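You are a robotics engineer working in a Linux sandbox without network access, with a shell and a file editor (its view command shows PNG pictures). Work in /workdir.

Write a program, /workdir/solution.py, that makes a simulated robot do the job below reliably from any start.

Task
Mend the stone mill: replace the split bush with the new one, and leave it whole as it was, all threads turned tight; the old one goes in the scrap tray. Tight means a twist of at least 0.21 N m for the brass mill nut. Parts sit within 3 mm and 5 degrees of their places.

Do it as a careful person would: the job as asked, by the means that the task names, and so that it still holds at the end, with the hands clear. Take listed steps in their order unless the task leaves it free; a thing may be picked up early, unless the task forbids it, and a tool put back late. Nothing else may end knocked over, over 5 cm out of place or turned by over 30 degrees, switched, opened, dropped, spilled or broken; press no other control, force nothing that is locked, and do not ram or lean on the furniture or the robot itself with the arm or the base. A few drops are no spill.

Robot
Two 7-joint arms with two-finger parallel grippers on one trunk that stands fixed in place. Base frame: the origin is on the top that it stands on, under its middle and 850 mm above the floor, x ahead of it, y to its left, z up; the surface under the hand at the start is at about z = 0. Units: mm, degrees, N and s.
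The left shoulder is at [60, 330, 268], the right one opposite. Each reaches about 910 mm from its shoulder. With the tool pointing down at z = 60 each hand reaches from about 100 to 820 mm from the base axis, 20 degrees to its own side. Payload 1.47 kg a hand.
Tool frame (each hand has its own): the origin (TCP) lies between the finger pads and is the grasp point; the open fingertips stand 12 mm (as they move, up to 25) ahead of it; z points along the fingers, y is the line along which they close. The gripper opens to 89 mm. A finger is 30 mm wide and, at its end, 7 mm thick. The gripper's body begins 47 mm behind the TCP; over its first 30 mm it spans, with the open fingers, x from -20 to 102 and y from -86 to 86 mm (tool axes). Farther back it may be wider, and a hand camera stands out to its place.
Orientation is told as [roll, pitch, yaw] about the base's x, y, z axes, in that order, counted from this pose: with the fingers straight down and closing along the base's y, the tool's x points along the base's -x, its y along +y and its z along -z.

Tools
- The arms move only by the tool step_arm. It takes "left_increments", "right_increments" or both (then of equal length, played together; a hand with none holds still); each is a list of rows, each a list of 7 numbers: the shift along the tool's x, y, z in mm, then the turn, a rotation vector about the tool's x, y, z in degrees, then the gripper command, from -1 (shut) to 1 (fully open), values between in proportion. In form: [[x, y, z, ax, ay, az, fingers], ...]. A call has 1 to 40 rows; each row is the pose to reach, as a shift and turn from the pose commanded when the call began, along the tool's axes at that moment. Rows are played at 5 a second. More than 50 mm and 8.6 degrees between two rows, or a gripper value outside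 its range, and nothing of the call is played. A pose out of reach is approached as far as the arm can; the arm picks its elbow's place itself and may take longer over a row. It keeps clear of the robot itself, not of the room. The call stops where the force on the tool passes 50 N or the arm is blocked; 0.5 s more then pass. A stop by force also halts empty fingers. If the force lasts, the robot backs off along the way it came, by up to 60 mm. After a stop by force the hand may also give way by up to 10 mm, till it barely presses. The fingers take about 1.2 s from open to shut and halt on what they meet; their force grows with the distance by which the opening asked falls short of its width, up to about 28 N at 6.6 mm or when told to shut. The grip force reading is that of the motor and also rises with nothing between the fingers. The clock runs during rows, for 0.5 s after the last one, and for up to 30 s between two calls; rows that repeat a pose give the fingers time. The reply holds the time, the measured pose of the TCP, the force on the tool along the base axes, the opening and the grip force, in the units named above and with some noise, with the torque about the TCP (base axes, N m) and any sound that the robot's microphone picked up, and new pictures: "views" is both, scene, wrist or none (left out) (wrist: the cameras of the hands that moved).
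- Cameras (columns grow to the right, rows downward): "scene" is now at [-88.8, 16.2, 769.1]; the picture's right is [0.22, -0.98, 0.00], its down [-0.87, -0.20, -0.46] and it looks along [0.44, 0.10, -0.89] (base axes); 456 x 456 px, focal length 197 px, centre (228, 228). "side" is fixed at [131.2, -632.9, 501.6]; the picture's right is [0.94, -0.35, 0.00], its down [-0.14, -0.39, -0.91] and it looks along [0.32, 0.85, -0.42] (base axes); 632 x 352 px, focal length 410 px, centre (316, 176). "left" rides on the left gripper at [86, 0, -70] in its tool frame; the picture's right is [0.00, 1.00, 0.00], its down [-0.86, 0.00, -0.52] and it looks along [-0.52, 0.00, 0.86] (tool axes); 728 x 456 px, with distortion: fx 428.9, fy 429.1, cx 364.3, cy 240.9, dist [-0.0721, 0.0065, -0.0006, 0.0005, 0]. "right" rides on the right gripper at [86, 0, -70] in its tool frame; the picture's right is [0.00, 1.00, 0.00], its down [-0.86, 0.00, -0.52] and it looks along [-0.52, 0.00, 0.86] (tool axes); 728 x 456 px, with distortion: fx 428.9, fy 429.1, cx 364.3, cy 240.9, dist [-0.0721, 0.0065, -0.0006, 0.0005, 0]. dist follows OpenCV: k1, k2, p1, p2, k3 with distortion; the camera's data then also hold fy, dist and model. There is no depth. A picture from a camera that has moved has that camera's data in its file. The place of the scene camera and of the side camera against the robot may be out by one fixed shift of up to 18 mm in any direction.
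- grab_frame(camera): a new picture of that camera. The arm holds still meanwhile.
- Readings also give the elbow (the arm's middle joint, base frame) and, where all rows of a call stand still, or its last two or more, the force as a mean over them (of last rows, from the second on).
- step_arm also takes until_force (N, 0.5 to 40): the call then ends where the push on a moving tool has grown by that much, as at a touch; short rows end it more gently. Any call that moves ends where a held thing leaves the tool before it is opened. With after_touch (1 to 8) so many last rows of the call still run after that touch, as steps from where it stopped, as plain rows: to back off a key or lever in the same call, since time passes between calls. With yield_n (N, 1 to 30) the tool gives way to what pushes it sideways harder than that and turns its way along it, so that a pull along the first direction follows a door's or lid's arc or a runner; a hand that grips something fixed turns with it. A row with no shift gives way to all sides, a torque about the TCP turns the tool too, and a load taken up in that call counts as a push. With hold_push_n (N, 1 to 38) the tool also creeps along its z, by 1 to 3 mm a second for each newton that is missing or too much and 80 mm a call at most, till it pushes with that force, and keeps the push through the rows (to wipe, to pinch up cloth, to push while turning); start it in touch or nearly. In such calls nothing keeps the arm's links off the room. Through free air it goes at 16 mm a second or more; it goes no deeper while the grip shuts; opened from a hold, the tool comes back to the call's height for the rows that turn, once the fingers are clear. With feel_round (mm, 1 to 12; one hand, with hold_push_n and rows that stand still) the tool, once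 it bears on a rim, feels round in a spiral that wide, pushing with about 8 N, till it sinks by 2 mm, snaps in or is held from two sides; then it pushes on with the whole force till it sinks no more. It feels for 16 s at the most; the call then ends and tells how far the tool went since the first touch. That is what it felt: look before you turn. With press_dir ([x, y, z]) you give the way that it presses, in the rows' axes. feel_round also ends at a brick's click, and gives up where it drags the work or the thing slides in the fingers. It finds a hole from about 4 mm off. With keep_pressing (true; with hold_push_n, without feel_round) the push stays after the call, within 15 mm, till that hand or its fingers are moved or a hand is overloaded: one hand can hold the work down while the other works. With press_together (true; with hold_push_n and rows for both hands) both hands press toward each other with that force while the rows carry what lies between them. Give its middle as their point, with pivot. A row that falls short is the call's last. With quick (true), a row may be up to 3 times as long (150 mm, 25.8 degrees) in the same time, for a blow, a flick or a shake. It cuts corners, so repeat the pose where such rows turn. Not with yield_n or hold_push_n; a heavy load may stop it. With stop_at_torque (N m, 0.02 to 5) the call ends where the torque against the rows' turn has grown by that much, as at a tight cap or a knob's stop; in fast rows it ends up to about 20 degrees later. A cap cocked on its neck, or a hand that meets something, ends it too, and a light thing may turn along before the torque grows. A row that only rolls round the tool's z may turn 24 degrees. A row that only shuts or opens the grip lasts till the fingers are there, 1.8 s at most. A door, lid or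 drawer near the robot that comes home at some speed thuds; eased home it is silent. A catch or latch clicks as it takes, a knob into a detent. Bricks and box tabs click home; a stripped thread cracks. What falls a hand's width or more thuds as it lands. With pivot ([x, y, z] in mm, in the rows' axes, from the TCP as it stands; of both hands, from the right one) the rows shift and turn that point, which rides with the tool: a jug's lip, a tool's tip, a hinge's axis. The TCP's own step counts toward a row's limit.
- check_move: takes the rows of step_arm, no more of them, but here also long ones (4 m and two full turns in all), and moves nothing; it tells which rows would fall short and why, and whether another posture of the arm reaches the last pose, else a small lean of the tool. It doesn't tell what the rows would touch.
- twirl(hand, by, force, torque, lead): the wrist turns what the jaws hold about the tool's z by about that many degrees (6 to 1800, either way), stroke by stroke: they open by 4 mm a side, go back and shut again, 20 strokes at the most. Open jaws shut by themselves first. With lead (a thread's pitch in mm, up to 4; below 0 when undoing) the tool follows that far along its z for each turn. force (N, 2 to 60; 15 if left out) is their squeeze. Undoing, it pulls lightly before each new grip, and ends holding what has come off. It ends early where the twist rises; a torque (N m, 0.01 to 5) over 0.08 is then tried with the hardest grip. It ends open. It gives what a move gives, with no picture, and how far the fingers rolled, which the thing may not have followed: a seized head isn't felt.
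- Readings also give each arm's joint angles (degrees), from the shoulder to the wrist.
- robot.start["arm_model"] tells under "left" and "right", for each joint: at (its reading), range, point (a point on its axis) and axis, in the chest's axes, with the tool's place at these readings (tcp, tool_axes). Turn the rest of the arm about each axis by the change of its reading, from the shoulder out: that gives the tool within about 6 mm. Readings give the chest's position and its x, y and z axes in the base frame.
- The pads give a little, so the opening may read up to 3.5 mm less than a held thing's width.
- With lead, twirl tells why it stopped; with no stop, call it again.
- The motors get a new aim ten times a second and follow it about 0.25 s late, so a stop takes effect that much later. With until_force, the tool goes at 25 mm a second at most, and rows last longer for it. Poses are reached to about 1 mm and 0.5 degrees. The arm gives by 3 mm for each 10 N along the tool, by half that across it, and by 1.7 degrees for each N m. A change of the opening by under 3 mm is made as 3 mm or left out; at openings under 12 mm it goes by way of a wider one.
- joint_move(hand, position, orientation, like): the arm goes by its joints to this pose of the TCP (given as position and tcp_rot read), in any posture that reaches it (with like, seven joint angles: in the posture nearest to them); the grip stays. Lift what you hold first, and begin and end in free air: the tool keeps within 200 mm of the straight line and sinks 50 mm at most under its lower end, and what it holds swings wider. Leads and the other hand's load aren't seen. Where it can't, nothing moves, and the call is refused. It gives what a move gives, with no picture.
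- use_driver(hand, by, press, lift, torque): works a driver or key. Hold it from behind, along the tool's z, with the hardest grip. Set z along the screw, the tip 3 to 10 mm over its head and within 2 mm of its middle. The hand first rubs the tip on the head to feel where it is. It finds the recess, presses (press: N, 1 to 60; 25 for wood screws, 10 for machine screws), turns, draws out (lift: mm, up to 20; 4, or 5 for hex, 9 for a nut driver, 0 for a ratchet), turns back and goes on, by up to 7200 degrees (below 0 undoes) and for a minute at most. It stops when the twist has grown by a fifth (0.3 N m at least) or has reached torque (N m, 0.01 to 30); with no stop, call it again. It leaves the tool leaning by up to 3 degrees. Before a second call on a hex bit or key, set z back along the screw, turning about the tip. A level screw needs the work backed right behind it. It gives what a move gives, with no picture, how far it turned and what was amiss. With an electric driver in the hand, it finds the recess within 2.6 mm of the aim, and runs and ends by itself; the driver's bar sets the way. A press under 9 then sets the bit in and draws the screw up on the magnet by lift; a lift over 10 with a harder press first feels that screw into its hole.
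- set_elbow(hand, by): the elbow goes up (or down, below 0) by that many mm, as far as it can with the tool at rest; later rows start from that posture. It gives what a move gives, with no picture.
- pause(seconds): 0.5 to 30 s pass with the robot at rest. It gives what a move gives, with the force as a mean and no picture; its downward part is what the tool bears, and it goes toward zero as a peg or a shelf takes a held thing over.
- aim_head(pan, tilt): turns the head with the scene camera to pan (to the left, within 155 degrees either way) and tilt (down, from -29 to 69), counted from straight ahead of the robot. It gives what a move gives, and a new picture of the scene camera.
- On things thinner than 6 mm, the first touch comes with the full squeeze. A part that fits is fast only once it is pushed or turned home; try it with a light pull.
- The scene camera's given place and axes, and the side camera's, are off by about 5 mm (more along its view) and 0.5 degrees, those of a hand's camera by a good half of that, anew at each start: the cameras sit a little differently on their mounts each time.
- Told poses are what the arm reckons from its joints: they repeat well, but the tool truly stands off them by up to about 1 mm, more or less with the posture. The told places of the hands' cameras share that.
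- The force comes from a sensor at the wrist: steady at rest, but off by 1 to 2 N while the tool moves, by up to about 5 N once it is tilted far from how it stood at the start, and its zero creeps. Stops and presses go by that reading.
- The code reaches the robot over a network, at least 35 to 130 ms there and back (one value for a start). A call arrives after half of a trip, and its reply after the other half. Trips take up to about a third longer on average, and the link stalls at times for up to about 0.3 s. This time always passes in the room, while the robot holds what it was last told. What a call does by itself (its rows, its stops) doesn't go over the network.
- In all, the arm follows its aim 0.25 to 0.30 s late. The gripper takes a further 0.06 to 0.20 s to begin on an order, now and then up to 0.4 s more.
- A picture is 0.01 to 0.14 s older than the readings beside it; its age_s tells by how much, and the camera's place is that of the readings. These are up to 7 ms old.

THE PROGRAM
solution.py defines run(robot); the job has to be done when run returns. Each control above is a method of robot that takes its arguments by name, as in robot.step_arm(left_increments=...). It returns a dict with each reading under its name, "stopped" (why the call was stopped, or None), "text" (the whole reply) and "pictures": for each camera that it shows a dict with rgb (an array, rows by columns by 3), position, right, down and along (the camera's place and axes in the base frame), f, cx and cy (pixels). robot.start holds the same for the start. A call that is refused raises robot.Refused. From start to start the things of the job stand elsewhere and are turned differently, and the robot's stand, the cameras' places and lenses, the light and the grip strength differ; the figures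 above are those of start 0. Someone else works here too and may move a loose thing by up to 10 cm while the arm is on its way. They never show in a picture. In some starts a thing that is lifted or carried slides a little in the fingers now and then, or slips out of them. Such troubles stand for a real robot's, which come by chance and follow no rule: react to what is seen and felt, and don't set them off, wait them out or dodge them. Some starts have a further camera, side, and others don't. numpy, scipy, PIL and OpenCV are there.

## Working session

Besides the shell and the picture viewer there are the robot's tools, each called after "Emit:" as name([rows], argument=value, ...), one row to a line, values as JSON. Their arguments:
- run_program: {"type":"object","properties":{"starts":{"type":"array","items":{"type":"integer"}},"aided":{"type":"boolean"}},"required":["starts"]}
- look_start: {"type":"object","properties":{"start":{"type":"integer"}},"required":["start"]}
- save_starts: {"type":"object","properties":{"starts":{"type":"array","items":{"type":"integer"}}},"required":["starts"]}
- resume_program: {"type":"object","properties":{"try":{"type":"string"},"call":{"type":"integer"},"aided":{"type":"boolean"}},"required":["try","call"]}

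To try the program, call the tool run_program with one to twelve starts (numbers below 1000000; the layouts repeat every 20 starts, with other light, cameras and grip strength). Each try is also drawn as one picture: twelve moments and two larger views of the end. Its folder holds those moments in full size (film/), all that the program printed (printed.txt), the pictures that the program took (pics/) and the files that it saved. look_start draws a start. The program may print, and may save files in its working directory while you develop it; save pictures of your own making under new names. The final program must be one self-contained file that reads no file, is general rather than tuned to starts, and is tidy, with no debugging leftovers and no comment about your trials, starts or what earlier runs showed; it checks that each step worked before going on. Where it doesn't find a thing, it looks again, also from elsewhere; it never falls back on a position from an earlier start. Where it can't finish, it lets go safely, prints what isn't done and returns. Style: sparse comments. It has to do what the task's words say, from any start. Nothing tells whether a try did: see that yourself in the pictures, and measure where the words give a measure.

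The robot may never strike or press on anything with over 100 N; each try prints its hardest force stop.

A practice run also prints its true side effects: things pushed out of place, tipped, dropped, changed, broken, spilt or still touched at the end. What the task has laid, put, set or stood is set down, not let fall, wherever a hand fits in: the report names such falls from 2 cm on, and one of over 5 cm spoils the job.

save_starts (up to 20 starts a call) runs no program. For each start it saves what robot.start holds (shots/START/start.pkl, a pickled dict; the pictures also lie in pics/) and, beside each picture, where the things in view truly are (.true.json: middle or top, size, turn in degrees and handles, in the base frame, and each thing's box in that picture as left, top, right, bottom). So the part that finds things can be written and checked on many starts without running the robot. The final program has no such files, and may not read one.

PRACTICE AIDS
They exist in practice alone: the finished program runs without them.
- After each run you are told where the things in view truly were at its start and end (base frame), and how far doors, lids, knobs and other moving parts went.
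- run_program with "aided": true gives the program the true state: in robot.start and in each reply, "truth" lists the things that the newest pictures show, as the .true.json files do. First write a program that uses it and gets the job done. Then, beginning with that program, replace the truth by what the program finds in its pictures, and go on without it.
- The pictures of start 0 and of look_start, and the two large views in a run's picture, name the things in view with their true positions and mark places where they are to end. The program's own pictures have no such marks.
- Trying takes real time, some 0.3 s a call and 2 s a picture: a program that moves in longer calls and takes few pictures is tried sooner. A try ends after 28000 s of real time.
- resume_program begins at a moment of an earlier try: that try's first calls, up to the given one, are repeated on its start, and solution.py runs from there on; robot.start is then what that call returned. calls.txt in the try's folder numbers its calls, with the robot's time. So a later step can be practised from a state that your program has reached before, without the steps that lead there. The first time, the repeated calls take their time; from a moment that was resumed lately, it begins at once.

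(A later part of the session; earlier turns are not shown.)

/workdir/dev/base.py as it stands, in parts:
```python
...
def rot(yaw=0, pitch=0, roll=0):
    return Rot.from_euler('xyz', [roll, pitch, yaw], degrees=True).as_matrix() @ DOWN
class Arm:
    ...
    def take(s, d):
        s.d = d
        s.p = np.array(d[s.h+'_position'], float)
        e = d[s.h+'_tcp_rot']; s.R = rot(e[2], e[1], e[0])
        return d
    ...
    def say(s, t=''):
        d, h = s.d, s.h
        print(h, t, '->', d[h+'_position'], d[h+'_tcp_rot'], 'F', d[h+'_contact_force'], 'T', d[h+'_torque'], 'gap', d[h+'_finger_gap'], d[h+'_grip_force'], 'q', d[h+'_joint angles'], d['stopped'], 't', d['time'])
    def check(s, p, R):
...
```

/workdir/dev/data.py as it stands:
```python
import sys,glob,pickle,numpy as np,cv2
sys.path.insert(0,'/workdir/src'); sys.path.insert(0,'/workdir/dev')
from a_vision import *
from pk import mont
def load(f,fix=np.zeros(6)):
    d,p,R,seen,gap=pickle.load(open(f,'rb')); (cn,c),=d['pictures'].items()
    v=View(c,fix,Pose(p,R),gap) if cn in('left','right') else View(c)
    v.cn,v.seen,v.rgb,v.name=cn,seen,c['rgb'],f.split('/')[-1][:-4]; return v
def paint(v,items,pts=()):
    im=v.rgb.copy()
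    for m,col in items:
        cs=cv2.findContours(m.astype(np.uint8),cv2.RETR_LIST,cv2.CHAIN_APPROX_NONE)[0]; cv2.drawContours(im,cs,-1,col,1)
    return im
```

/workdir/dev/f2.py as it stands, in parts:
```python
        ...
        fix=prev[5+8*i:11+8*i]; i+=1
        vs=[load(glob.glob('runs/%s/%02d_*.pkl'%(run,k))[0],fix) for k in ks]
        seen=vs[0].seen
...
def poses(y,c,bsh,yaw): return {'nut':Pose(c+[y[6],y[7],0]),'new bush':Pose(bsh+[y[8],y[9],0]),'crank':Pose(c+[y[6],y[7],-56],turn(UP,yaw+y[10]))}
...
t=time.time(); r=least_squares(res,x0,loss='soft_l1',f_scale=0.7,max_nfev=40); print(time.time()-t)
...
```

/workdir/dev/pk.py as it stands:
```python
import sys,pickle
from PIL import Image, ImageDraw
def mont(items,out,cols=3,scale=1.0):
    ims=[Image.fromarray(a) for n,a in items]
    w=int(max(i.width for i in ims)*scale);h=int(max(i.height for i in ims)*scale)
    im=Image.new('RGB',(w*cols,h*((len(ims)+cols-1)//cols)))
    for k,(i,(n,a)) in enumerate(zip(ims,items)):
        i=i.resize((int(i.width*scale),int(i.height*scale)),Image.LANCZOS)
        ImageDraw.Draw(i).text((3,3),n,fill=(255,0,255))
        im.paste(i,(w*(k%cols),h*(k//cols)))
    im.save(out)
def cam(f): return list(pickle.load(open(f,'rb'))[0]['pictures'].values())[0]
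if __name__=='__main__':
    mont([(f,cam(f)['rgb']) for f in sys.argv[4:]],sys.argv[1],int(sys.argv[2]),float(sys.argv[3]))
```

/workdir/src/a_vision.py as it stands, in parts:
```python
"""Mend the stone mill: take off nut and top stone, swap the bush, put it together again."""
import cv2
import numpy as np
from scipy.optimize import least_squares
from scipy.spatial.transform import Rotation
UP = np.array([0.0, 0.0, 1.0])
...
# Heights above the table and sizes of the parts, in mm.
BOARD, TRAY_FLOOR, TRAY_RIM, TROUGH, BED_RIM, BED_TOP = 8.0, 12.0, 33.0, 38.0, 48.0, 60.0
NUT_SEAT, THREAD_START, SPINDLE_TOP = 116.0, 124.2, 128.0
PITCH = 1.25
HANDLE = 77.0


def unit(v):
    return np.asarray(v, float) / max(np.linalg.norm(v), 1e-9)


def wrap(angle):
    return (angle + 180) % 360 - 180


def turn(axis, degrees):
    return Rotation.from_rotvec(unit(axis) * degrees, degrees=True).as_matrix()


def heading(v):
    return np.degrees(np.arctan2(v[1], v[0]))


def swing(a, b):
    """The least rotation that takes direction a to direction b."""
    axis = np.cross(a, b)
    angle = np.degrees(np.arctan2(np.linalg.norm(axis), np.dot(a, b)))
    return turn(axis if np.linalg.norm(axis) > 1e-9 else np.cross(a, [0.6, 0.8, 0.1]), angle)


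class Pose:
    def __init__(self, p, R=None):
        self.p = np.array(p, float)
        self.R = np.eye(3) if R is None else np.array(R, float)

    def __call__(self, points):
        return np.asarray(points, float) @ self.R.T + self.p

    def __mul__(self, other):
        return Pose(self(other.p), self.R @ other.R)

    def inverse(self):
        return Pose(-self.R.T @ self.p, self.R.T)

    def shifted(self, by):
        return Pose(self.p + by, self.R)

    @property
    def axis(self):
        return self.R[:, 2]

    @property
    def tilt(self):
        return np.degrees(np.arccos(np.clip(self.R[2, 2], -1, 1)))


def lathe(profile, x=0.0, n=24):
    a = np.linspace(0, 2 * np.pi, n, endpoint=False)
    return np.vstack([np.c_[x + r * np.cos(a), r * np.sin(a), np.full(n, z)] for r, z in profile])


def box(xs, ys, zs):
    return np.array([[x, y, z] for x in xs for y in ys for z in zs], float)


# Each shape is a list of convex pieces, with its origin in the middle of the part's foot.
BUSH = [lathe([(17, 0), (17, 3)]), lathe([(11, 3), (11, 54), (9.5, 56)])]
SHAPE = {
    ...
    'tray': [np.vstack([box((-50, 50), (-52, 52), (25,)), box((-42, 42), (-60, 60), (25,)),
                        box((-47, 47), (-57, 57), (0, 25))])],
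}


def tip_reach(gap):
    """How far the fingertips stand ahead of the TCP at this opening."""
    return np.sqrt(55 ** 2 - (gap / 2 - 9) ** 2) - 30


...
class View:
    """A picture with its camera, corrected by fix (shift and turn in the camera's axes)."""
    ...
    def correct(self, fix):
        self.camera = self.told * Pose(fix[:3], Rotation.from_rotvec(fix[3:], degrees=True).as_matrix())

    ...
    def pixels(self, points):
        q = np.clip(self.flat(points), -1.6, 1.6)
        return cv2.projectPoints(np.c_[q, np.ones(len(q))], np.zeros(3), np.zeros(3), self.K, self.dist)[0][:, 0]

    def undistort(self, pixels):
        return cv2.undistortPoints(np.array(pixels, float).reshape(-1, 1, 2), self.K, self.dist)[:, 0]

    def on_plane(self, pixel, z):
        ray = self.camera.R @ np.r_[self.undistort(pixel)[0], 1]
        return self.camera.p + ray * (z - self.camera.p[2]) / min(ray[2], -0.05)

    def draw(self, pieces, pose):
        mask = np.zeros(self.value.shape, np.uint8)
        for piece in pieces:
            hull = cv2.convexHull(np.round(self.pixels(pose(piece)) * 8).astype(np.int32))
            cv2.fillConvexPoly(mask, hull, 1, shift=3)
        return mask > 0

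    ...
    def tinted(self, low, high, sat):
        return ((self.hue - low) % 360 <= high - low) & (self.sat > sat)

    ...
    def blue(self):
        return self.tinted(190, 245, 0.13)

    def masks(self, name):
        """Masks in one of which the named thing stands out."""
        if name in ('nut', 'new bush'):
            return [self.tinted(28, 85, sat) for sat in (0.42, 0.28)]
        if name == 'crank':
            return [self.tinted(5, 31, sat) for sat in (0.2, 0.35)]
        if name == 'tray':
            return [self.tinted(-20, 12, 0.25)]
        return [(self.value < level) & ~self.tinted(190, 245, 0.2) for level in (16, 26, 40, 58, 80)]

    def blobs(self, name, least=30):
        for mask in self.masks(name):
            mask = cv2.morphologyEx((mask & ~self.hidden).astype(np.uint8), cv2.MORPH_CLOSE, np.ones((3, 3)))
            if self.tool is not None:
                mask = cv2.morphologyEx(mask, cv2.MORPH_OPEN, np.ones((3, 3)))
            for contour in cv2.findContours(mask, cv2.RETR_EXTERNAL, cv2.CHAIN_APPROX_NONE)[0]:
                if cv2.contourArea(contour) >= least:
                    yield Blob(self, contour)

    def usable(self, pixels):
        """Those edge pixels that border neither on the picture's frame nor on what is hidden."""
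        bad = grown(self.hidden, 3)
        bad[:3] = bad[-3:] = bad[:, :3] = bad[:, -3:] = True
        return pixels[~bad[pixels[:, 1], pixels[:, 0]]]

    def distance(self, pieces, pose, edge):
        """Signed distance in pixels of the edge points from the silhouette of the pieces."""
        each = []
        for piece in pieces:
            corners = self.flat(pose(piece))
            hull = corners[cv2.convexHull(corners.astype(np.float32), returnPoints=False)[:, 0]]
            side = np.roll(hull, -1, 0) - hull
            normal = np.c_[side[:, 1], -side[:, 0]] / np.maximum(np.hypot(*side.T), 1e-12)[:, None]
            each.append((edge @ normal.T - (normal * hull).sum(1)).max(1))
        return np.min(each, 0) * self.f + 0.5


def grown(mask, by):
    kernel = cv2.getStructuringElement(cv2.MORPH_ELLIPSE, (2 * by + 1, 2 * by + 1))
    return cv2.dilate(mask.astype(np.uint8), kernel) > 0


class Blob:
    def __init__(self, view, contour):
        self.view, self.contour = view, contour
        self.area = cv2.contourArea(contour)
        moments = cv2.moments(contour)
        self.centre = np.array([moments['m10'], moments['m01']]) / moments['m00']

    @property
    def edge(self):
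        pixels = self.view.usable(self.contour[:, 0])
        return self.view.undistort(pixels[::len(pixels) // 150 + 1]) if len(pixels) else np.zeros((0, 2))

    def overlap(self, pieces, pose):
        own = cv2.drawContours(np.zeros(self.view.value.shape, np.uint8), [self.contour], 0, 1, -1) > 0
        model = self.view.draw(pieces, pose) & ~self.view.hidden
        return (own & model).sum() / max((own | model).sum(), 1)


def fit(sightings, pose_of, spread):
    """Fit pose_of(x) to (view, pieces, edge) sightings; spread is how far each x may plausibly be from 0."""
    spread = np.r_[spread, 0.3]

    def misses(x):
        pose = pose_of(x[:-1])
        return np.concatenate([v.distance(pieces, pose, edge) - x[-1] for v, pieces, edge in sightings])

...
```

```bash
cd /workdir; cat > dev/z2.py <<'EOF'
from data import *
from pk import cam
items=[]
for f,(x,y) in [('runs/005_start19/07_cal.pkl',(210,340)),('runs/005_start19/07_cal.pkl',(520,340)),('runs/005_start0/24_tray.pkl',(310,320)),('runs/005_start0/28_new.pkl',(270,320))]:
    im=cam(f)['rgb']; im=(255*(im/255.)**0.55).astype(np.uint8)
    items.append((f[-20:],im[y-50:y+70,x-60:x+60]))
mont(items,'v1.png',4,3.5)
EOF
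python3 dev/z2.py
```

```text
(no output)
```

View /workdir/v1.png

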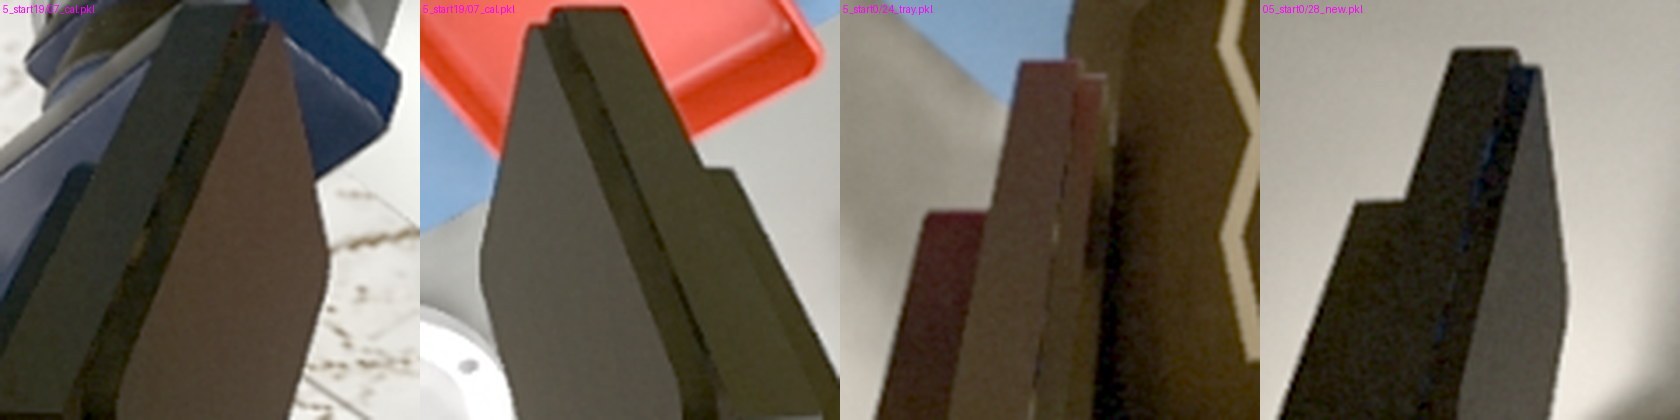

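```bash
cd /workdir; cat > dev/f3.py <<'EOF'
from data import *
from base import rot
def fing(gap,q,side):
    xp,dp,xf,tf,xs,ts,ds,y0=q
    tip,y=tip_reach(gap),gap/2+y0
    return [box((-xp,xp),(side*y,side*(y+2)),(tip-dp,tip-45)),box((-xf,xf),(side*(y+2),side*(y+tf)),(tip,tip-45)),box((-xs,xs),(side*(y+tf),side*(y+ts)),(tip-ds,tip-45))]
q0=np.array([14,0.5,15,7,12,12,12,0])
def pieces(gap,q): return fing(gap,q,-1)+fing(gap,q,1)
def edges(v,gap):
    g=v.img.max(2); m=v.draw(pieces(gap,q0),v.tool)
    core=cv2.erode(m.astype(np.uint8),np.ones((15,15)))>0
    lev=np.percentile(g[core],80)+25
    cs=cv2.findContours((g<lev).astype(np.uint8),cv2.RETR_LIST,cv2.CHAIN_APPROX_NONE)[0]
    p=np.vstack([c[:,0] for c in cs if len(c)>150])
    hi=cv2.dilate(g,np.ones((5,5))); p=p[hi[p[:,1],p[:,0]]>lev+15]
    lim=v.pixels(v.tool([-15,0,tip_reach(gap)-5]))[0,1]
    p=p[(p[:,1]<lim)]
    e=v.undistort(p); d=v.distance(pieces(gap,q0),v.tool,e)
    return e[np.abs(d)<22][::2]
V=[]
for s in range(20):
    d=pickle.load(open('shots/%d/start.pkl'%s,'rb'))
    for h in ('left','right'):
        e=d[h+'_tcp_rot']; v=View(d['pictures'][h],np.zeros(6),Pose(d[h+'_position'],rot(e[2],e[1],e[0])),d[h+'_finger_gap']); v.rgb=d['pictures'][h]['rgb']
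        v.gap=d[h+'_finger_gap']; v.e=edges(v,v.gap); v.name='%d%s'%(s,h[0]); V.append(v)
def one(v,q,x0=np.zeros(3)):
    def f(x):
        v.correct(np.r_[x,0,0,0]); return v.distance(pieces(v.gap,q),v.tool,v.e)
    r=least_squares(f,x0,loss='soft_l1',f_scale=2); r=least_squares(f,r.x,loss='cauchy',f_scale=1); f(r.x)
    return r.x,np.mean(np.minimum(np.abs(r.fun),4)),len(v.e)
q=q0.copy().astype(float)
X={v.name:one(v,q) for v in V}
G=[v for v in V if X[v.name][1]<2.6 and len(v.e)>100][:24]; print(len(G))
def res(x):
    out=[]
    for i,v in enumerate(G):
        y=x[8+3*i:11+3*i]; v.correct(np.r_[y,0,0,0]); out.append(v.distance(pieces(v.gap,x[:8]),v.tool,v.e))
    return np.r_[np.concatenate(out),(x[2]-15)*100,x[7]*100,(x[:8]-q0)*.5]
r=least_squares(res,np.r_[q,np.concatenate([X[v.name][0] for v in G])],loss='cauchy',f_scale=1,max_nfev=25); q=r.x[:8]; print(q.round(2))
X={v.name:one(v,q,X[v.name][0]) for v in V}
A=np.array([x[0] for x in X.values() if x[1]<1.3]); print(len(A),A.mean(0).round(2),A.std(0).round(2), np.linalg.norm(A,axis=1).round(1))
for k in ('0l','0r','19l','19r'): print(k,X[k][0].round(2),round(X[k][1],2),X[k][2])
for run in ('005_start0','005_start19'):
  for k in (2,3,4,6,27,7,8,9,11,21):
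    f=glob.glob('runs/%s/%02d_*.pkl'%(run,k))[0]; v=load(f); v.gap=pickle.load(open(f,'rb'))[4]; v.e=edges(v,v.gap); x=one(v,q); print(run,k,v.gap,x[0].round(2),round(x[1],2),x[2])
mont([(v.name,paint(v,[(v.draw(pieces(v.gap,q),v.tool),(0,255,0))])[270:,100:630]) for v in V[:6]],'v1.png',2,1.6)
EOF
time python3 dev/f3.py
```

```text
24
[13.58  1.19 14.32  8.14  7.06 14.52 10.28  0.  ]
29 [ 0.8   0.39 -0.19] [1.98 1.65 3.26] [5.8 1.4 3.7 3.7 6.3 4.4 1.9 3.1 3.4 4.1 2.2 6.  1.5 3.1 1.9 4.6 9.  3.4
 4.1 3.8 2.4 2.2 0.6 1.6 6.7 6.  3.1 6.3 3.7]
0l [-2.15  0.13 -6.6 ] 1.76 273
0r [ 1.56 -2.3  -5.14] 1.16 220
19l [ 5.43 -0.97 -3.15] 0.82 130
19r [ 1.3   2.69 -2.25] 0.74 234
005_start0 2 70.8 [ 0.09  0.15 -6.87] 0.51 215
005_start0 3 70.8 [-1.68 -0.49 -6.92] 0.64 213
005_start0 4 70.8 [-0.32 -0.58 -6.98] 0.55 204
005_start0 6 70.8 [-0.05  0.36 -6.22] 0.56 216
005_start0 27 44.9 [-0.75  0.79 -7.05] 0.97 217
005_start0 7 70.8 [-0.01 -1.44 -5.61] 0.63 195
005_start0 8 70.8 [ 0.67 -2.42 -5.66] 1.38 242
005_start0 9 70.8 [-0.17 -1.85 -5.29] 1.36 247
005_start0 11 70.8 [-0.47 -1.35 -4.92] 0.8 203
005_start0 21 44.9 [-0.13 -1.9  -6.45] 1.57 207
005_start19 2 70.8 [ 3.93 -0.29 -3.17] 0.53 207
005_start19 3 70.8 [ 5.46 -0.45 -2.78] 0.81 206
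005_start19 4 70.8 [ 3.79 -0.55 -3.11] 0.92 217
005_start19 6 70.8 [-1.08  0.86  7.78] 2.83 303
005_start19 27 44.7 [ 3.24 -0.97 -3.85] 0.93 204
005_start19 7 70.8 [ 1.67  0.71 -2.84] 1.6 186
005_start19 8 70.8 [ 2.18  2.   -2.41] 0.66 232
005_start19 9 70.8 [ 2.01  0.94 -3.57] 1.65 253
005_start19 11 70.8 [ 1.35  0.37 -3.2 ] 0.7 216
005_start19 21 44.7 [ 2.    1.16 -4.3 ] 1.94 239
real	0m41.898s
user	0m43.384s
sys	0m0.878s
```

```bash
cd /workdir
python3 - <<'EOF'
s=open('src/a_vision.py').read()
a=s.index("BUSH = ["); b=s.index("    'bore':")
s=s[:a]+'''BUSH = [lathe([(16.8, 0), (16.8, 2.8)]), lathe([(10.9, 2.8), (10.9, 53.2), (9.2, 56)])]
SHAPE = {
    'nut': [lathe([(15, 4), (15.5, 4.7), (15.5, 15), (12.4, 17.2), (8, 19.3), (2, 20.7)])],
    'new bush': BUSH,
    'old bush': BUSH,
    'crank': [box((50, 86), (-11, 11), (14, 26)), lathe([(8.5, 26), (8.5, 65), (6.5, 67)], HANDLE)],
'''+s[b:]
s=s.replace("HANDLE = 77.0","HANDLE = 75.5")
open('src/a_vision.py','w').write(s)
EOF
cat > dev/f4.py <<'EOF'
from data import *
from scipy.ndimage import map_coordinates
from scipy.optimize import minimize
FX=pickle.load(open('dev/fixes.pkl','rb'))
AX=[(334.87,113.97),(335.34,112.33),(240.8,43.25),(239.51,44.18)]
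V=[]
for i,(run,ks) in enumerate([('005_start0',range(2,7)),('005_start0',range(7,12)),('005_start19',range(2,7)),('005_start19',range(7,12))]):
    for k in ks:
        v=load(glob.glob('runs/%s/%02d_*.pkl'%(run,k))[0],FX[i]); v.ax=np.array(AX[i]); v.g=v.img.mean(2); V.append(v)
a=np.linspace(0,2*np.pi,180,endpoint=False); E=np.c_[np.cos(a),np.sin(a)]
def samp(v,c,r,z):
    p=v.pixels(np.c_[c+r*E,np.full(len(E),z)]); ok=(p[:,0]>2)&(p[:,0]<725)&(p[:,1]>2)&(p[:,1]<453)
    g=map_coordinates(v.g,p.T[::-1],order=1,mode='nearest'); ok&=map_coordinates(v.hidden.astype(float),p.T[::-1],order=0,mode='nearest')<.5
    return np.where(ok,np.log(g+10),np.nan)
def score(c,r,z,vs,d=.6): return np.nanmean([samp(v,v.ax+c,r+d,z)-samp(v,v.ax+c,r-d,z) for v in vs])
for name,rs,zs in (('rim',np.arange(86,106,.5),np.arange(36,52,1.)),('stone',np.arange(42,53,.5),np.arange(86,104,1.)),('hub',np.arange(18,28,.5),np.arange(106,118,1.))):
    M=np.array([[score(0,r,z,V) for r in rs] for z in zs])
    for sg in (1,-1):
        i,j=np.unravel_index(np.argmax(sg*M),M.shape); r=minimize(lambda x:-sg*score(0,*x,V),[rs[j],zs[i]],method='Nelder-Mead',options=dict(xatol=.02)); print(name,sg,r.x.round(2),round(r.fun,3))
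        if name=='rim' and sg==1: RR=r.x
for v in V:
    r=minimize(lambda c:-score(c,*RR,[v],1),[0,0],method='Nelder-Mead',options=dict(xatol=.02,initial_simplex=[[0,0],[1,0],[0,1]])); print(v.name[:2],r.x.round(2),round(r.fun,2),end=' | ')
print()
# bore
for run,i,ks in (('005_start0',1,(20,33)),('005_start19',3,(20,33))):
    for k in ks:
        v=load(glob.glob('runs/%s/%02d_*.pkl'%(run,k))[0],FX[i]); t=v.seen['top millstone']; yaw=t['yaw']+180
        P=Pose(np.r_[np.array(t['centre'][:2])-18.5*turn(UP,yaw)[:2,0],8],turn(UP,yaw))
        if t['tilt']>2: continue
        bl=[(b.overlap(SHAPE['bore'],P),b) for b in v.blobs('bore')]; bl=[x for x in bl if x[0]>.5]
        c=max([(b.overlap(SHAPE['crank'],P),b) for b in v.blobs('crank')],key=lambda x:x[0])
        for o,b in bl:
            r=least_squares(lambda x:v.distance([lathe([(x[2],54)],n=48)],P.shifted([x[0],x[1],0]),b.edge),[0,0,12],loss='soft_l1'); print(run,k,round(o,2),r.x.round(2),np.abs(r.fun).mean().round(2))
        e=c[1].edge; e=e[v.distance(SHAPE['stone'],P,e)>5]
        r=least_squares(lambda x:v.distance(SHAPE['crank'],Pose(P.p+[x[0],x[1],0],turn(UP,yaw+x[2])),e)+.35,[0,0,0],loss='soft_l1'); print('   crank',r.x.round(2),np.abs(r.fun).mean().round(2))
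for run,i,k,name,key,z in (('005_start0',1,15,'nut','brass mill nut',8),('005_start0',1,37,'nut','brass mill nut',8),('005_start0',1,21,'old bush','split bush',60),('005_start19',3,21,'old bush','split bush',60),('005_start0',1,24,'tray','scrap tray',8),('005_start19',3,24,'tray','scrap tray',8)):
    f=glob.glob('runs/%s/%02d_*.pkl'%(run,k))[0]; v=load(f,FX[i]); t=v.seen[key]; P=Pose([*t['centre'][:2],z],turn(UP,t['yaw']+90))
    bl=sorted([(b.overlap(SHAPE[name],P),b) for b in v.blobs(name)],key=lambda x:-x[0])[:3]
    for o,b in bl:
        if o<.5: continue
        Q,m=fit([(v,SHAPE[name],b.edge)],lambda x:P.shifted([x[0],x[1],0]),[10,10]); print(run,k,name,t['foot_top_z'],round(o,2),(Q.p-P.p).round(2),round(m,2),'tool',(v.tool.p-P.p).round(1))
EOF
time python3 dev/f4.py
```

```text
rim 1 [92.67 55.64] -0.432
rim -1 [88.96 41.94] -0.26
stone 1 [45.26 94.12] -0.46
stone -1 [43.38 91.68] -0.357
hub 1 [ 29.11 108.35] -0.076
hub -1 [ 24.22 111.91] -0.234
02 [ 0.43 -0.01] -0.53 | 03 [0.27 0.02] -0.6 | 04 [-0.51  0.35] -0.66 | 05 [0.42 0.22] -0.64 | 06 [ 0.37 -0.04] -0.55 | 07 [0.65 0.07] -0.56 | 08 [0.63 0.54] -0.64 | 09 [ 0.66 -0.4 ] -0.68 | 10 [ 0.1  -0.48] -0.62 | 11 [ 0.42 -0.41] -0.58 | 02 [ 0.46 -0.06] -0.59 | 03 [ 0.02 -0.09] -0.67 | 04 [0.24 0.21] -0.73 | 05 [ 0.16 -0.13] -0.69 | 06 [-0.02  0.06] -0.58 | 07 [ 0.37 -0.21] -0.66 | 08 [-0.13  0.04] -0.71 | 09 [ 0.22 -0.33] -0.72 | 10 [ 0.02 -0.68] -0.67 | 11 [ 0.22 -0.34] -0.69 | 
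005_start0 20 0.83 [ 1.16  0.23 11.27] 0.58
005_start0 20 0.85 [ 1.45  0.03 11.66] 0.28
005_start0 20 0.86 [ 1.43  0.05 11.89] 0.29
005_start0 20 0.87 [ 0.96  0.06 12.47] 1.3
   crank [-1.5  -3.82 -3.01] 2.28
005_start0 33 0.84 [ 0.39  0.66 11.21] 0.77
005_start0 33 0.9 [ 0.65  0.42 11.59] 0.28
005_start0 33 0.92 [ 0.66  0.41 11.84] 0.26
005_start0 33 0.86 [-0.1   0.94 12.72] 3.78
   crank [-0.48  0.22 -1.55] 2.56
005_start19 20 0.8 [-1.44  0.99 11.37] 1.06
005_start19 20 0.83 [-1.37  0.88 11.62] 0.83
005_start19 20 0.87 [-1.2   0.68 12.  ] 0.4
005_start19 20 0.81 [-1.88  0.3  12.85] 1.51
   crank [-2.09  0.9  -1.37] 0.36
005_start19 33 0.77 [-1.8   1.08 11.31] 0.96
005_start19 33 0.8 [-1.77  0.99 11.55] 0.79
005_start19 33 0.83 [-1.59  0.81 11.91] 0.33
005_start19 33 0.8 [-1.85  0.69 12.36] 1.06
   crank [-1.17  0.39 -0.14] 0.45
005_start0 15 nut [8.0, 28.0] 0.85 [ 1.03 -1.02  0.  ] 0.9 tool [ 4.5 -0.5 72.2]
005_start0 15 nut [8.0, 28.0] 0.74 [ 0.08 -0.08  0.  ] 1.96 tool [ 4.5 -0.5 72.2]
005_start0 37 nut [8.0, 28.0] 0.84 [ 1.16 -0.63  0.  ] 1.22 tool [ 1.8  0.6 71.7]
005_start0 37 nut [8.0, 28.0] 0.75 [0.4  0.23 0.  ] 2.0 tool [ 1.8  0.6 71.7]
005_start0 21 old bush [60.0, 116.0] 0.88 [ 0.85 -0.03  0.  ] 1.13 tool [  2.3  -1.  119.9]
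005_start0 21 old bush [60.0, 116.0] 0.87 [1.11 0.37 0.  ] 1.61 tool [  2.3  -1.  119.9]
005_start0 21 old bush [60.0, 116.0] 0.84 [ 0.85 -0.05  0.  ] 0.95 tool [  2.3  -1.  119.9]
005_start19 21 old bush [60.0, 116.0] 0.89 [-0.89 -0.13  0.  ] 1.04 tool [  0.2  -0.6 120. ]
005_start19 21 old bush [60.0, 116.0] 0.85 [-0.95 -0.21  0.  ] 1.0 tool [  0.2  -0.6 120. ]
005_start19 21 old bush [60.0, 116.0] 0.79 [-0.85 -0.12  0.  ] 1.45 tool [  0.2  -0.6 120. ]
005_start0 24 tray [8.0, 33.0] 0.91 [ 2.51 -0.85  0.  ] 1.05 tool [ -1.   -0.3 178.3]
005_start19 24 tray [8.0, 33.0] 0.93 [-0.78 -0.4   0.  ] 0.84 tool [1.000e-01 4.000e-01 1.781e+02]
real	0m25.496s
user	0m25.216s
sys	0m0.396s
```

```bash
cd /workdir
python3 - <<'EOF'
s=open('src/a_vision.py').read()
s=s.replace("import numpy as np\n","import numpy as np\n",1).replace('import cv2\n','from itertools import combinations, product\n\nimport cv2\n',1)
s=s.replace('''BOARD, TRAY_FLOOR, TRAY_RIM, TROUGH, BED_RIM, BED_TOP = 8.0, 12.0, 33.0, 38.0, 48.0, 60.0
''','''BOARD, TRAY_FLOOR, TRAY_RIM, BED_RIM, BED_TOP = 8.0, 12.0, 33.0, 55.6, 60.0
''').replace("PITCH = 1.25\nHANDLE = 75.5\n","PITCH, HANDLE, RIM_RADIUS = 1.25, 75.5, 92.7\n")
a=s.index("    'bore':"); b=s.index("    'tray':")
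s=s[:a]+'''    'bore': [lathe([(12, 52)], n=36)],
    'stone': [lathe([(50, 0), (50, 34)], n=48), lathe([(24, 34), (24, 52)])],
'''+s[b:]
s=s.replace('''                        box((-47, 47), (-57, 57), (0, 25))])],
}
''','''                        box((-47, 47), (-57, 57), (0, 25))])],
}
MIDDLE = {'nut': 10, 'new bush': 28, 'old bush': 28, 'stone': 40, 'tray': 20}
''')
s=s.replace('''    @property
    def axis(self):''','''    def at_height(self, z):
        return Pose([*self.p[:2], z], self.R)

    def turned(self, R, about):
        return Pose(about + R @ (self.p - about), R @ self.R)

    @property
    def axis(self):''')
s=s.replace('''def swing(a, b):''','''def rotvec(R):
    return Rotation.from_matrix(R).as_rotvec(degrees=True)


def apart(a, b):
    """The level distance between two poses."""
    return np.linalg.norm(a.p[:2] - b.p[:2])


def swing(a, b):''')
s=s.replace('''    def on_plane(self, pixel, z):
        ray = self.camera.R @ np.r_[self.undistort(pixel)[0], 1]
        return self.camera.p + ray * (z - self.camera.p[2]) / min(ray[2], -0.05)
''','''    def rays(self, pixels):
        flat = self.undistort(pixels)
        return np.c_[flat, np.ones(len(flat))] @ self.camera.R.T

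    def on_plane(self, pixels, z):
        rays = self.rays(pixels)
        return self.camera.p + rays * (z - self.camera.p[2]) / np.minimum(rays[:, 2:], -0.05)

    def sample(self, image, points):
        """The image's values at these points, 0 beyond its frame."""
        at = self.pixels(points.reshape(-1, 3)).astype(np.float32).reshape(*points.shape[:2], 2)
        return cv2.remap(image.astype(np.float32), at, None, cv2.INTER_LINEAR)
''')
s=s.replace('''        if name in ('nut', 'new bush'):
            return [self.tinted(28, 85, sat) for sat in (0.42, 0.28)]
''','''        if name == 'nut':
            return [self.tinted(28, 85, 0.42), self.tinted(38, 85, 0.35), self.tinted(30, 150, 0.24)]
        if name == 'new bush':
            return [self.tinted(22, 60, sat) for sat in (0.42, 0.28)]
''')
s=s.replace('''                if cv2.contourArea(contour) >= least:
                    yield Blob(self, contour)
''','''                if cv2.contourArea(contour) >= least:
                    yield Blob(self, contour, convex=name in ('nut', 'bore'))
''')
a=s.index("    def usable(self"); b=s.index("    def distance(self")
s=s[:a]+s[b:]
s=s.replace("* self.f + 0.5","* self.f + 0.8")
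s=s.replace('''

def grown(mask, by):''','''
    def rim_centre(self, guess, reach):
        """The mill's axis from the inner edge of the bed's rim, dark within and light without; or None."""
        half = int(RIM_RADIUS + reach + 4)
        x, y = np.meshgrid(*[np.arange(-half, half + 1.0)] * 2)
        plane = np.dstack([guess[0] + x, guess[1] + y, np.full(x.shape, BED_RIM)])
        grey = cv2.GaussianBlur(np.log(self.sample(self.img.mean(2), plane) + 10), (0, 0), 0.8)
        seen = ~grown(self.sample(~self.hidden, plane) < 0.99, 3)
        r = np.hypot(x, y) + 1e-9
        ring = np.exp(-(r - RIM_RADIUS) ** 2 / 0.8)
        core = (slice(reach, -reach),) * 2
        score = sum(cv2.filter2D(np.clip(slope, -0.3, 0.3) * seen, -1, (ring * d / r / ring.sum())[core])
                    for slope, d in zip(np.gradient(grey), (y, x)))
        score = score[half - reach:half + reach + 1, half - reach:half + reach + 1]
        i, j = np.unravel_index(score.argmax(), score.shape)
        if score[i, j] < 0.05 or not (0 < i < 2 * reach and 0 < j < 2 * reach):
            return None
        peak = [(c - a) / (4 * b - 2 * a - 2 * c) for a, b, c in (score[i, j - 1:j + 2], score[i - 1:i + 2, j])]
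        return guess[:2] + [j - reach, i - reach] + peak


def grown(mask, by):''')
a=s.index("class Blob:")
s=s[:a]+'''class Blob:
    def __init__(self, view, contour, convex):
        self.view = view
        self.outline = cv2.convexHull(contour) if convex else contour
        moments = cv2.moments(self.outline)
        self.area = moments['m00']
        self.centre = np.array([moments['m10'], moments['m01']]) / self.area

    @property
    def mask(self):
        return cv2.drawContours(np.zeros(self.view.value.shape, np.uint8), [self.outline], 0, 1, -1)

    @property
    def edge(self):
        """Points of the outline that border neither on the picture's frame nor on what is hidden."""
        pixels = cv2.findContours(self.mask, cv2.RETR_EXTERNAL, cv2.CHAIN_APPROX_NONE)[0][0][:, 0]
        bad = grown(self.view.hidden, 3)
        bad[:3] = bad[-3:] = bad[:, :3] = bad[:, -3:] = True
        pixels = pixels[~bad[pixels[:, 1], pixels[:, 0]]]
        return self.view.undistort(pixels[::len(pixels) // 150 + 1]) if len(pixels) else np.zeros((0, 2))

    def overlap(self, model):
        own, model = (self.mask > 0) & ~self.view.hidden, model & ~self.view.hidden
        return (own & model).sum() / max((own | model).sum(), 1)
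'''
open('src/a_vision.py','w').write(s)
EOF
cat > src/b_find.py <<'EOF'


def robust(misses, spread):
    """Least squares that shrugs off stray edge points; spread is how far each unknown may lie from 0."""
    x = np.zeros(len(spread))
    for soft, loss in ((4.0, 'soft_l1'), (1.0, 'cauchy')):
        x = least_squares(lambda x: np.r_[misses(x), np.tile(x / spread, 6)], x, loss=loss, f_scale=soft,
                          x_scale=np.minimum(spread, 5), xtol=1e-3, ftol=1e-3, max_nfev=25).x
    return x, float(np.mean(np.minimum(np.abs(misses(x)), 4)))


def fit(sightings, name, pose, spread, axes=np.eye(3)):
    """Shift and turn the pose, along and about those axes that have a spread, to match the sighted edges."""
    spread = np.array(spread, float)
    middle = pose([0, 0, MIDDLE[name]])

    def moved(x):
        change = np.zeros(6)
        change[spread > 0] = x[:-1]
        R = Rotation.from_rotvec(axes @ change[3:], degrees=True).as_matrix()
        return pose.turned(R, middle).shifted(axes @ change[:3])

    def misses(x):
        trial = moved(x)
        return np.concatenate([view.distance(SHAPE[key], trial, edge) for view, key, edge in sightings]) - x[-1]

    x, miss = robust(misses, np.r_[spread[spread > 0], 0.4])
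    return moved(x), miss


def feature(name):
    return 'crank' if name == 'stone' else name


def silhouette(view, key, pose):
    mask = view.draw(SHAPE[key], pose)
    if key == 'crank':
        mask &= ~view.draw(SHAPE['stone'], pose) | view.draw(SHAPE[key][1:], pose)
    return mask


def sighting(blob, key, pose):
    edge = blob.edge
    if key == 'crank' and len(edge):
        edge = edge[blob.view.distance(SHAPE['stone'], pose, edge) > 6]
    return blob.view, key, edge


def matching(view, key, pose, least):
    """Sightings of the blobs that cover about what the shape would at this pose, the best first."""
    model = silhouette(view, key, pose)
    size = (model & ~view.hidden).sum()
    rated = [(b.overlap(model), b) for b in view.blobs(key) if least * size < b.area < size / least]
    found = [sighting(b, key, pose) for overlap, b in sorted(rated, key=lambda r: -r[0]) if overlap > least]
    return [s for s in found if len(s[2]) > 15]


def refine(views, name, pose, spread, axes=np.eye(3)):
    """The pose fitted to what the views show near it, and the mean miss in pixels."""
    chosen, result = [], (pose, np.inf)
    for key, view in product(('crank', 'bore') if name == 'stone' else (name,), views):
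        options = [(fit(chosen + [s], name, pose, spread, axes), s) for s in matching(view, key, result[0], 0.3)[:3]]
        options = [o for o in options if matching(view, key, o[0][0], 0.6)]
        if options:
            result, best = min(options, key=lambda o: o[0][1])
            chosen.append(best)
    if name == 'stone' and spread[0] and all(key != 'bore' for _, key, _ in chosen):
        return result[0], np.inf
    return result


def spot_in(view, name, pose, reach):
    """The part as it stood at pose, but maybe shifted up to reach and turned about the vertical; or None."""
    key = feature(name)
    spread = [30, 30, 0, 0, 0, 40 if name in ('stone', 'tray') or pose.tilt > 20 else 0]
    found, miss = refine([view], name, pose, spread)
    if miss < 1.5:
        return found
    inner = np.vstack(SHAPE[key]).mean(0)
    guesses = []
    for blob, angle in product(view.blobs(key), range(0, 360, 30) if spread[5] else [0]):
        guess = pose.turned(turn(UP, angle), pose.p)
        guess = guess.shifted(view.on_plane(blob.centre, guess(inner)[2])[0] - guess(inner))
        if apart(guess, pose) < reach:
            guesses.append((blob.overlap(silhouette(view, key, guess)), guess))
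    guesses = [guess for overlap, guess in sorted(guesses, key=lambda g: -g[0])[:4] if overlap > 0.35]
    found, miss = min([(found, miss)] + [refine([view], name, g, spread) for g in guesses], key=lambda r: r[1])
    return found if miss < 1.5 else None


def meeting_point(first, second):
    """Where the rays through two blobs come closest, and how close."""
    a, b = (unit(blob.view.rays(blob.centre)[0]) for blob in (first, second))
    p, q = first.view.camera.p, second.view.camera.p
    s, t = np.linalg.lstsq(np.c_[a, -b], q - p, rcond=None)[0]
    return (p + s * a + q + t * b) / 2, np.linalg.norm(p + s * a - q - t * b)


def triangulate(views, name, allowed):
    """The part in whatever way it lies, from two views or more; or None."""
    key = feature(name)
    inner = np.vstack(SHAPE[key]).mean(0)
    if name == 'stone':
        attitudes = [turn(UP, a) @ R for a in range(0, 360, 30)
                     for R in (np.eye(3), *(turn([np.cos(b), np.sin(b), 0], 20) for b in np.arange(4) * np.pi / 2))]
    else:
        attitudes = [np.eye(3)] + [turn(UP, a) @ turn([0, 1, 0], b) for a in range(0, 360, 30) for b in (45, 90, 135)]
    points = []
    for first, second in combinations(views, 2):
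        for pair in product(first.blobs(key, 150), second.blobs(key, 150)):
            point, gap = meeting_point(*pair)
            sizes = [b.area * (np.linalg.norm(point - b.view.camera.p) / b.view.f) ** 2 for b in pair]
            if gap < 12 and 250 < min(sizes) and max(sizes) < 2500 and allowed(point):
                if all(np.linalg.norm(point - known) > 6 for known, _ in points):
                    points.append((point, pair))
    best = (None, 1.6)
    for point, pair in points:
        guesses = [Pose(point - R @ inner, R) for R in attitudes]
        guesses.sort(key=lambda g: -sum(b.overlap(silhouette(b.view, key, g)) for b in pair))
        spread = [30, 30, 30, 60, 60, 60]
        for guess in guesses[:4]:
            guess = fit([sighting(b, key, guess) for b in pair], name, guess, spread)[0]
            if sum(bool(matching(view, key, guess, 0.6)) for view in views) >= 2:
                best = min(best, refine(views, name, guess, spread), key=lambda r: r[1])
    return best[0]


def calibrate(sightings, nut):
    """A hand camera's fix and the nut's pose from sightings of the seated nut, and the mean miss."""
    def misses(x):
        for view, _, _ in sightings:
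            view.correct(x[:6])
        pose = nut.shifted([x[6], x[7], 0])
        return np.concatenate([view.distance(SHAPE['nut'], pose, edge) for view, _, edge in sightings]) - x[8]

    x, miss = robust(misses, np.array([2, 2, 3.3, 0.3, 0.3, 0.3, 30, 30, 0.5]))
    return x[:6], nut.shifted([x[6], x[7], 0]), miss


def find_mill(view):
    """The nut's place and the board's pose (x along it, to the left) in a wide view; or None."""
    best = (0.25, None)
    for blob in view.blobs('nut', 6):
        p = view.on_plane(blob.centre, NUT_SEAT + 12)[0]
        around = view.sample(view.blue, lathe([(r, BOARD) for r in (140, 160, 180)])[None] + p * [1, 1, 0])
        within = view.sample(view.blue, lathe([(r, BED_RIM) for r in (40, 60, 80)])[None] + p * [1, 1, 0])
        best = max(best, (around.mean() - 2 * within.mean(), p), key=lambda b: b[0])
    if best[1] is None:
        return None
    mask = cv2.morphologyEx(view.blue.astype(np.uint8), cv2.MORPH_OPEN, np.ones((3, 3)))
    outlines = [view.on_plane(c, BOARD)[:, :2] for c in cv2.findContours(mask, cv2.RETR_EXTERNAL, 1)[0]]
    near = [o for o in outlines if np.linalg.norm(o - best[1][:2], axis=1).min() < 150]
    points = np.vstack(near)
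    points = points[np.linalg.norm(points - best[1][:2], axis=1) < 450]
    corners = cv2.boxPoints(cv2.minAreaRect(points.astype(np.float32)))
    along = max(corners[1] - corners[0], corners[2] - corners[1], key=np.linalg.norm)
    return best[1], Pose([*corners.mean(0), BOARD], turn(UP, heading(along * np.sign(along[1]))))
EOF
cat > dev/build.sh <<'EOF'
#!/bin/sh
cd /workdir; cat src/[a-f]_*.py > dev/prog.py
if [ "$1" = final ]; then cp dev/prog.py solution.py; elif [ -n "$1" ]; then cat dev/prog.py dev/debug.py $2 > solution.py; fi
EOF
chmod +x dev/build.sh; dev/build.sh; sed -i 's/from a_vision import \*/from prog import */' dev/data.py
cat > dev/t2.py <<'EOF'
from data import *
import time
from base import rot
FX=pickle.load(open('dev/fixes.pkl','rb'))
for s in range(20):
    d=pickle.load(open('shots/%d/start.pkl'%s,'rb')); v=View(d['pictures']['scene'])
    import json; T={t['name']:t for t in json.load(open('shots/%d/pics/000_scene.true.json'%s))['things']}
    r=find_mill(v); m=np.array(T['mill board']['centre'])
    print(s,None if r is None else ((r[0]-m)[:2].round(),(r[1].p-r[0])[:2].round(),round(wrap(heading(r[1].R[:,0])-T['mill board']['yaw']-180),1)),end=' ')
print()
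for i,(run,ks) in enumerate([('005_start0',range(2,7)),('005_start0',range(7,12)),('005_start19',range(2,7)),('005_start19',range(7,12))]):
    t=time.time()
    vs=[load(glob.glob('runs/%s/%02d_*.pkl'%(run,k))[0]) for k in ks]
    nut=Pose(vs[0].seen['brass mill nut']['centre']).at_height(116).shifted([20,-15,0]); S=[]
    for v in vs:
        nut=spot_in(v,'nut',nut,80); S.append(matching(v,'nut',nut,.6)[0])
    fix,nut,miss=calibrate(S,nut); print(run,fix.round(2),(fix-FX[i]).round(2),nut.p.round(2),round(miss,2),round(time.time()-t,1))
    print('   rim',[(v.rim_centre(nut.p+[3,-4,0],15)-nut.p[:2]).round(2) for v in vs],time.time()-t)
    for k in ([30,31,32] if i%2==0 else [16,18,21,23,34,36,39]):
        v=load(glob.glob('runs/%s/%02d_*.pkl'%(run,k))[0],fix); c=v.rim_centre(nut.p,110); print('  ',v.name,None if c is None else (c-nut.p[:2]).round(2),v.seen['stone mill bed']['centre'][:2],end='')
    print()
EOF
time python3 dev/t2.py
```

```text
0 (array([-5., 14.]), array([2., 4.]), np.float64(-0.5)) 1 (array([-7., 10.]), array([3., 2.]), np.float64(0.2)) 2 (array([-8., -2.]), array([ 1., -2.]), np.float64(-0.3)) 3 (array([ 2., 16.]), array([1., 4.]), np.float64(0.5)) 4 (array([ -2., -12.]), array([ 2., -1.]), np.float64(0.1)) 5 (array([-3.,  6.]), array([0., 1.]), np.float64(-0.5)) 6 (array([11., -4.]), array([2., 3.]), np.float64(-1.0)) 7 (array([5., 8.]), array([1., 1.]), np.float64(0.1)) 8 (array([-2., -1.]), array([2., 1.]), np.float64(-0.0)) 9 (array([-13.,  -6.]), array([6., 1.]), np.float64(1.2)) 10 (array([-11.,   8.]), array([-0.,  1.]), np.float64(-0.1)) 11 (array([11., -9.]), array([ 2., -4.]), np.float64(-0.5)) 12 (array([-8., 12.]), array([ 1., -0.]), np.float64(0.3)) 13 (array([ 8., -7.]), array([ 3., -0.]), np.float64(0.6)) 14 (array([ -2., -11.]),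 array([1., 2.]), np.float64(-0.3)) 15 (array([9., 2.]), array([ 8., -1.]), np.float64(0.6)) 16 (array([-5.,  9.]), array([ 1., -1.]), np.float64(0.2)) 17 (array([ 7., -6.]), array([-0., -1.]), np.float64(0.4)) 18 (array([20., -0.]), array([1., 3.]), np.float64(-0.8)) 19 (array([ 9., -7.]), array([-165.,    9.]), np.float64(-0.7)) 
005_start0 [-1.12  0.1  -5.83 -0.44  0.01  0.18] [ 0.13 -0.37  0.39 -0.11 -0.01  0.2 ] [334.79 113.96 116.  ] 0.55 1.5
   rim [array([-0.07, -0.01]), array([0.26, 0.27]), array([-0.66,  0.46]), array([0.59, 0.06]), array([-0.16, -0.13])] 1.7823255062103271
   30_newheld [-1.05 -0.22] [333.0, 96.0]   31_newheld [-0.92 -0.45] [333.0, 96.0]   32_newon [-0.78 -0.31] [333.0, 96.0]
005_start0 [-0.01 -0.86 -4.74  0.02  0.29  0.58] [-0.41  0.06  0.36  0.02  0.15 -0.15] [335.38 112.34 116.  ] 0.42 1.3
   rim [array([ 0.78, -0.01]), array([0.67, 0.6 ]), array([ 0.73, -0.31]), array([ 0.05, -0.59]), array([ 0.59, -0.48])] 1.6235792636871338
   16_stone [-0.68  0.19] [333.0, 96.0]   18_stoneheld [-0.33 -0.36] [333.0, 96.0]   21_old [-0.88 -0.17] [333.0, 96.0]   23_oldheld [-0.41 -0.03] [333.0, 96.0]   34_stoneheld [-0.11 -0.59] [333.0, 96.0]   36_stone [-0.1   0.17] [333.0, 96.0]   39_nutheld [-0.34  0.61] [333.0, 96.0]
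005_start19 [ 4.24 -0.47 -4.11  0.12  0.05 -0.28] [ 0.12 -0.1  -0.23  0.   -0.04 -0.06] [240.82  43.22 116.  ] 0.47 1.1
   rim [array([ 0.67, -0.08]), array([ 0.07, -0.18]), array([0.39, 0.27]), array([0.12, 0.  ]), array([0.21, 0.15])] 1.2804911136627197
   30_newheld [0.06 0.78] [241.0, 28.0]   31_newheld [-0.09  0.7 ] [241.0, 28.0]   32_newon [-0.12  0.89] [241.0, 28.0]
005_start19 [ 0.64  2.29 -3.07 -0.06  0.17  0.01] [-0.37  0.16 -0.11  0.04  0.06  0.06] [239.27  44.13 116.  ] 0.39 1.1
   rim [array([ 0.79, -0.05]), array([0.08, 0.16]), array([ 0.41, -0.29]), array([ 0.29, -0.5 ]), array([ 0.52, -0.17])] 1.2576148509979248
   16_stone [1.06 0.63] [241.0, 28.0]   18_stoneheld [0.97 0.68] [241.0, 28.0]   21_old [0.98 0.68] [241.0, 28.0]   23_oldheld [0.78 0.45] [241.0, 28.0]   34_stoneheld [0.97 0.82] [241.0, 28.0]   36_stone [0.86 0.6 ] [241.0, 28.0]   39_nutheld [-0.    3.96] [240.0, 31.0]
real	0m14.395s
user	0m16.749s
sys	0m1.161s
```

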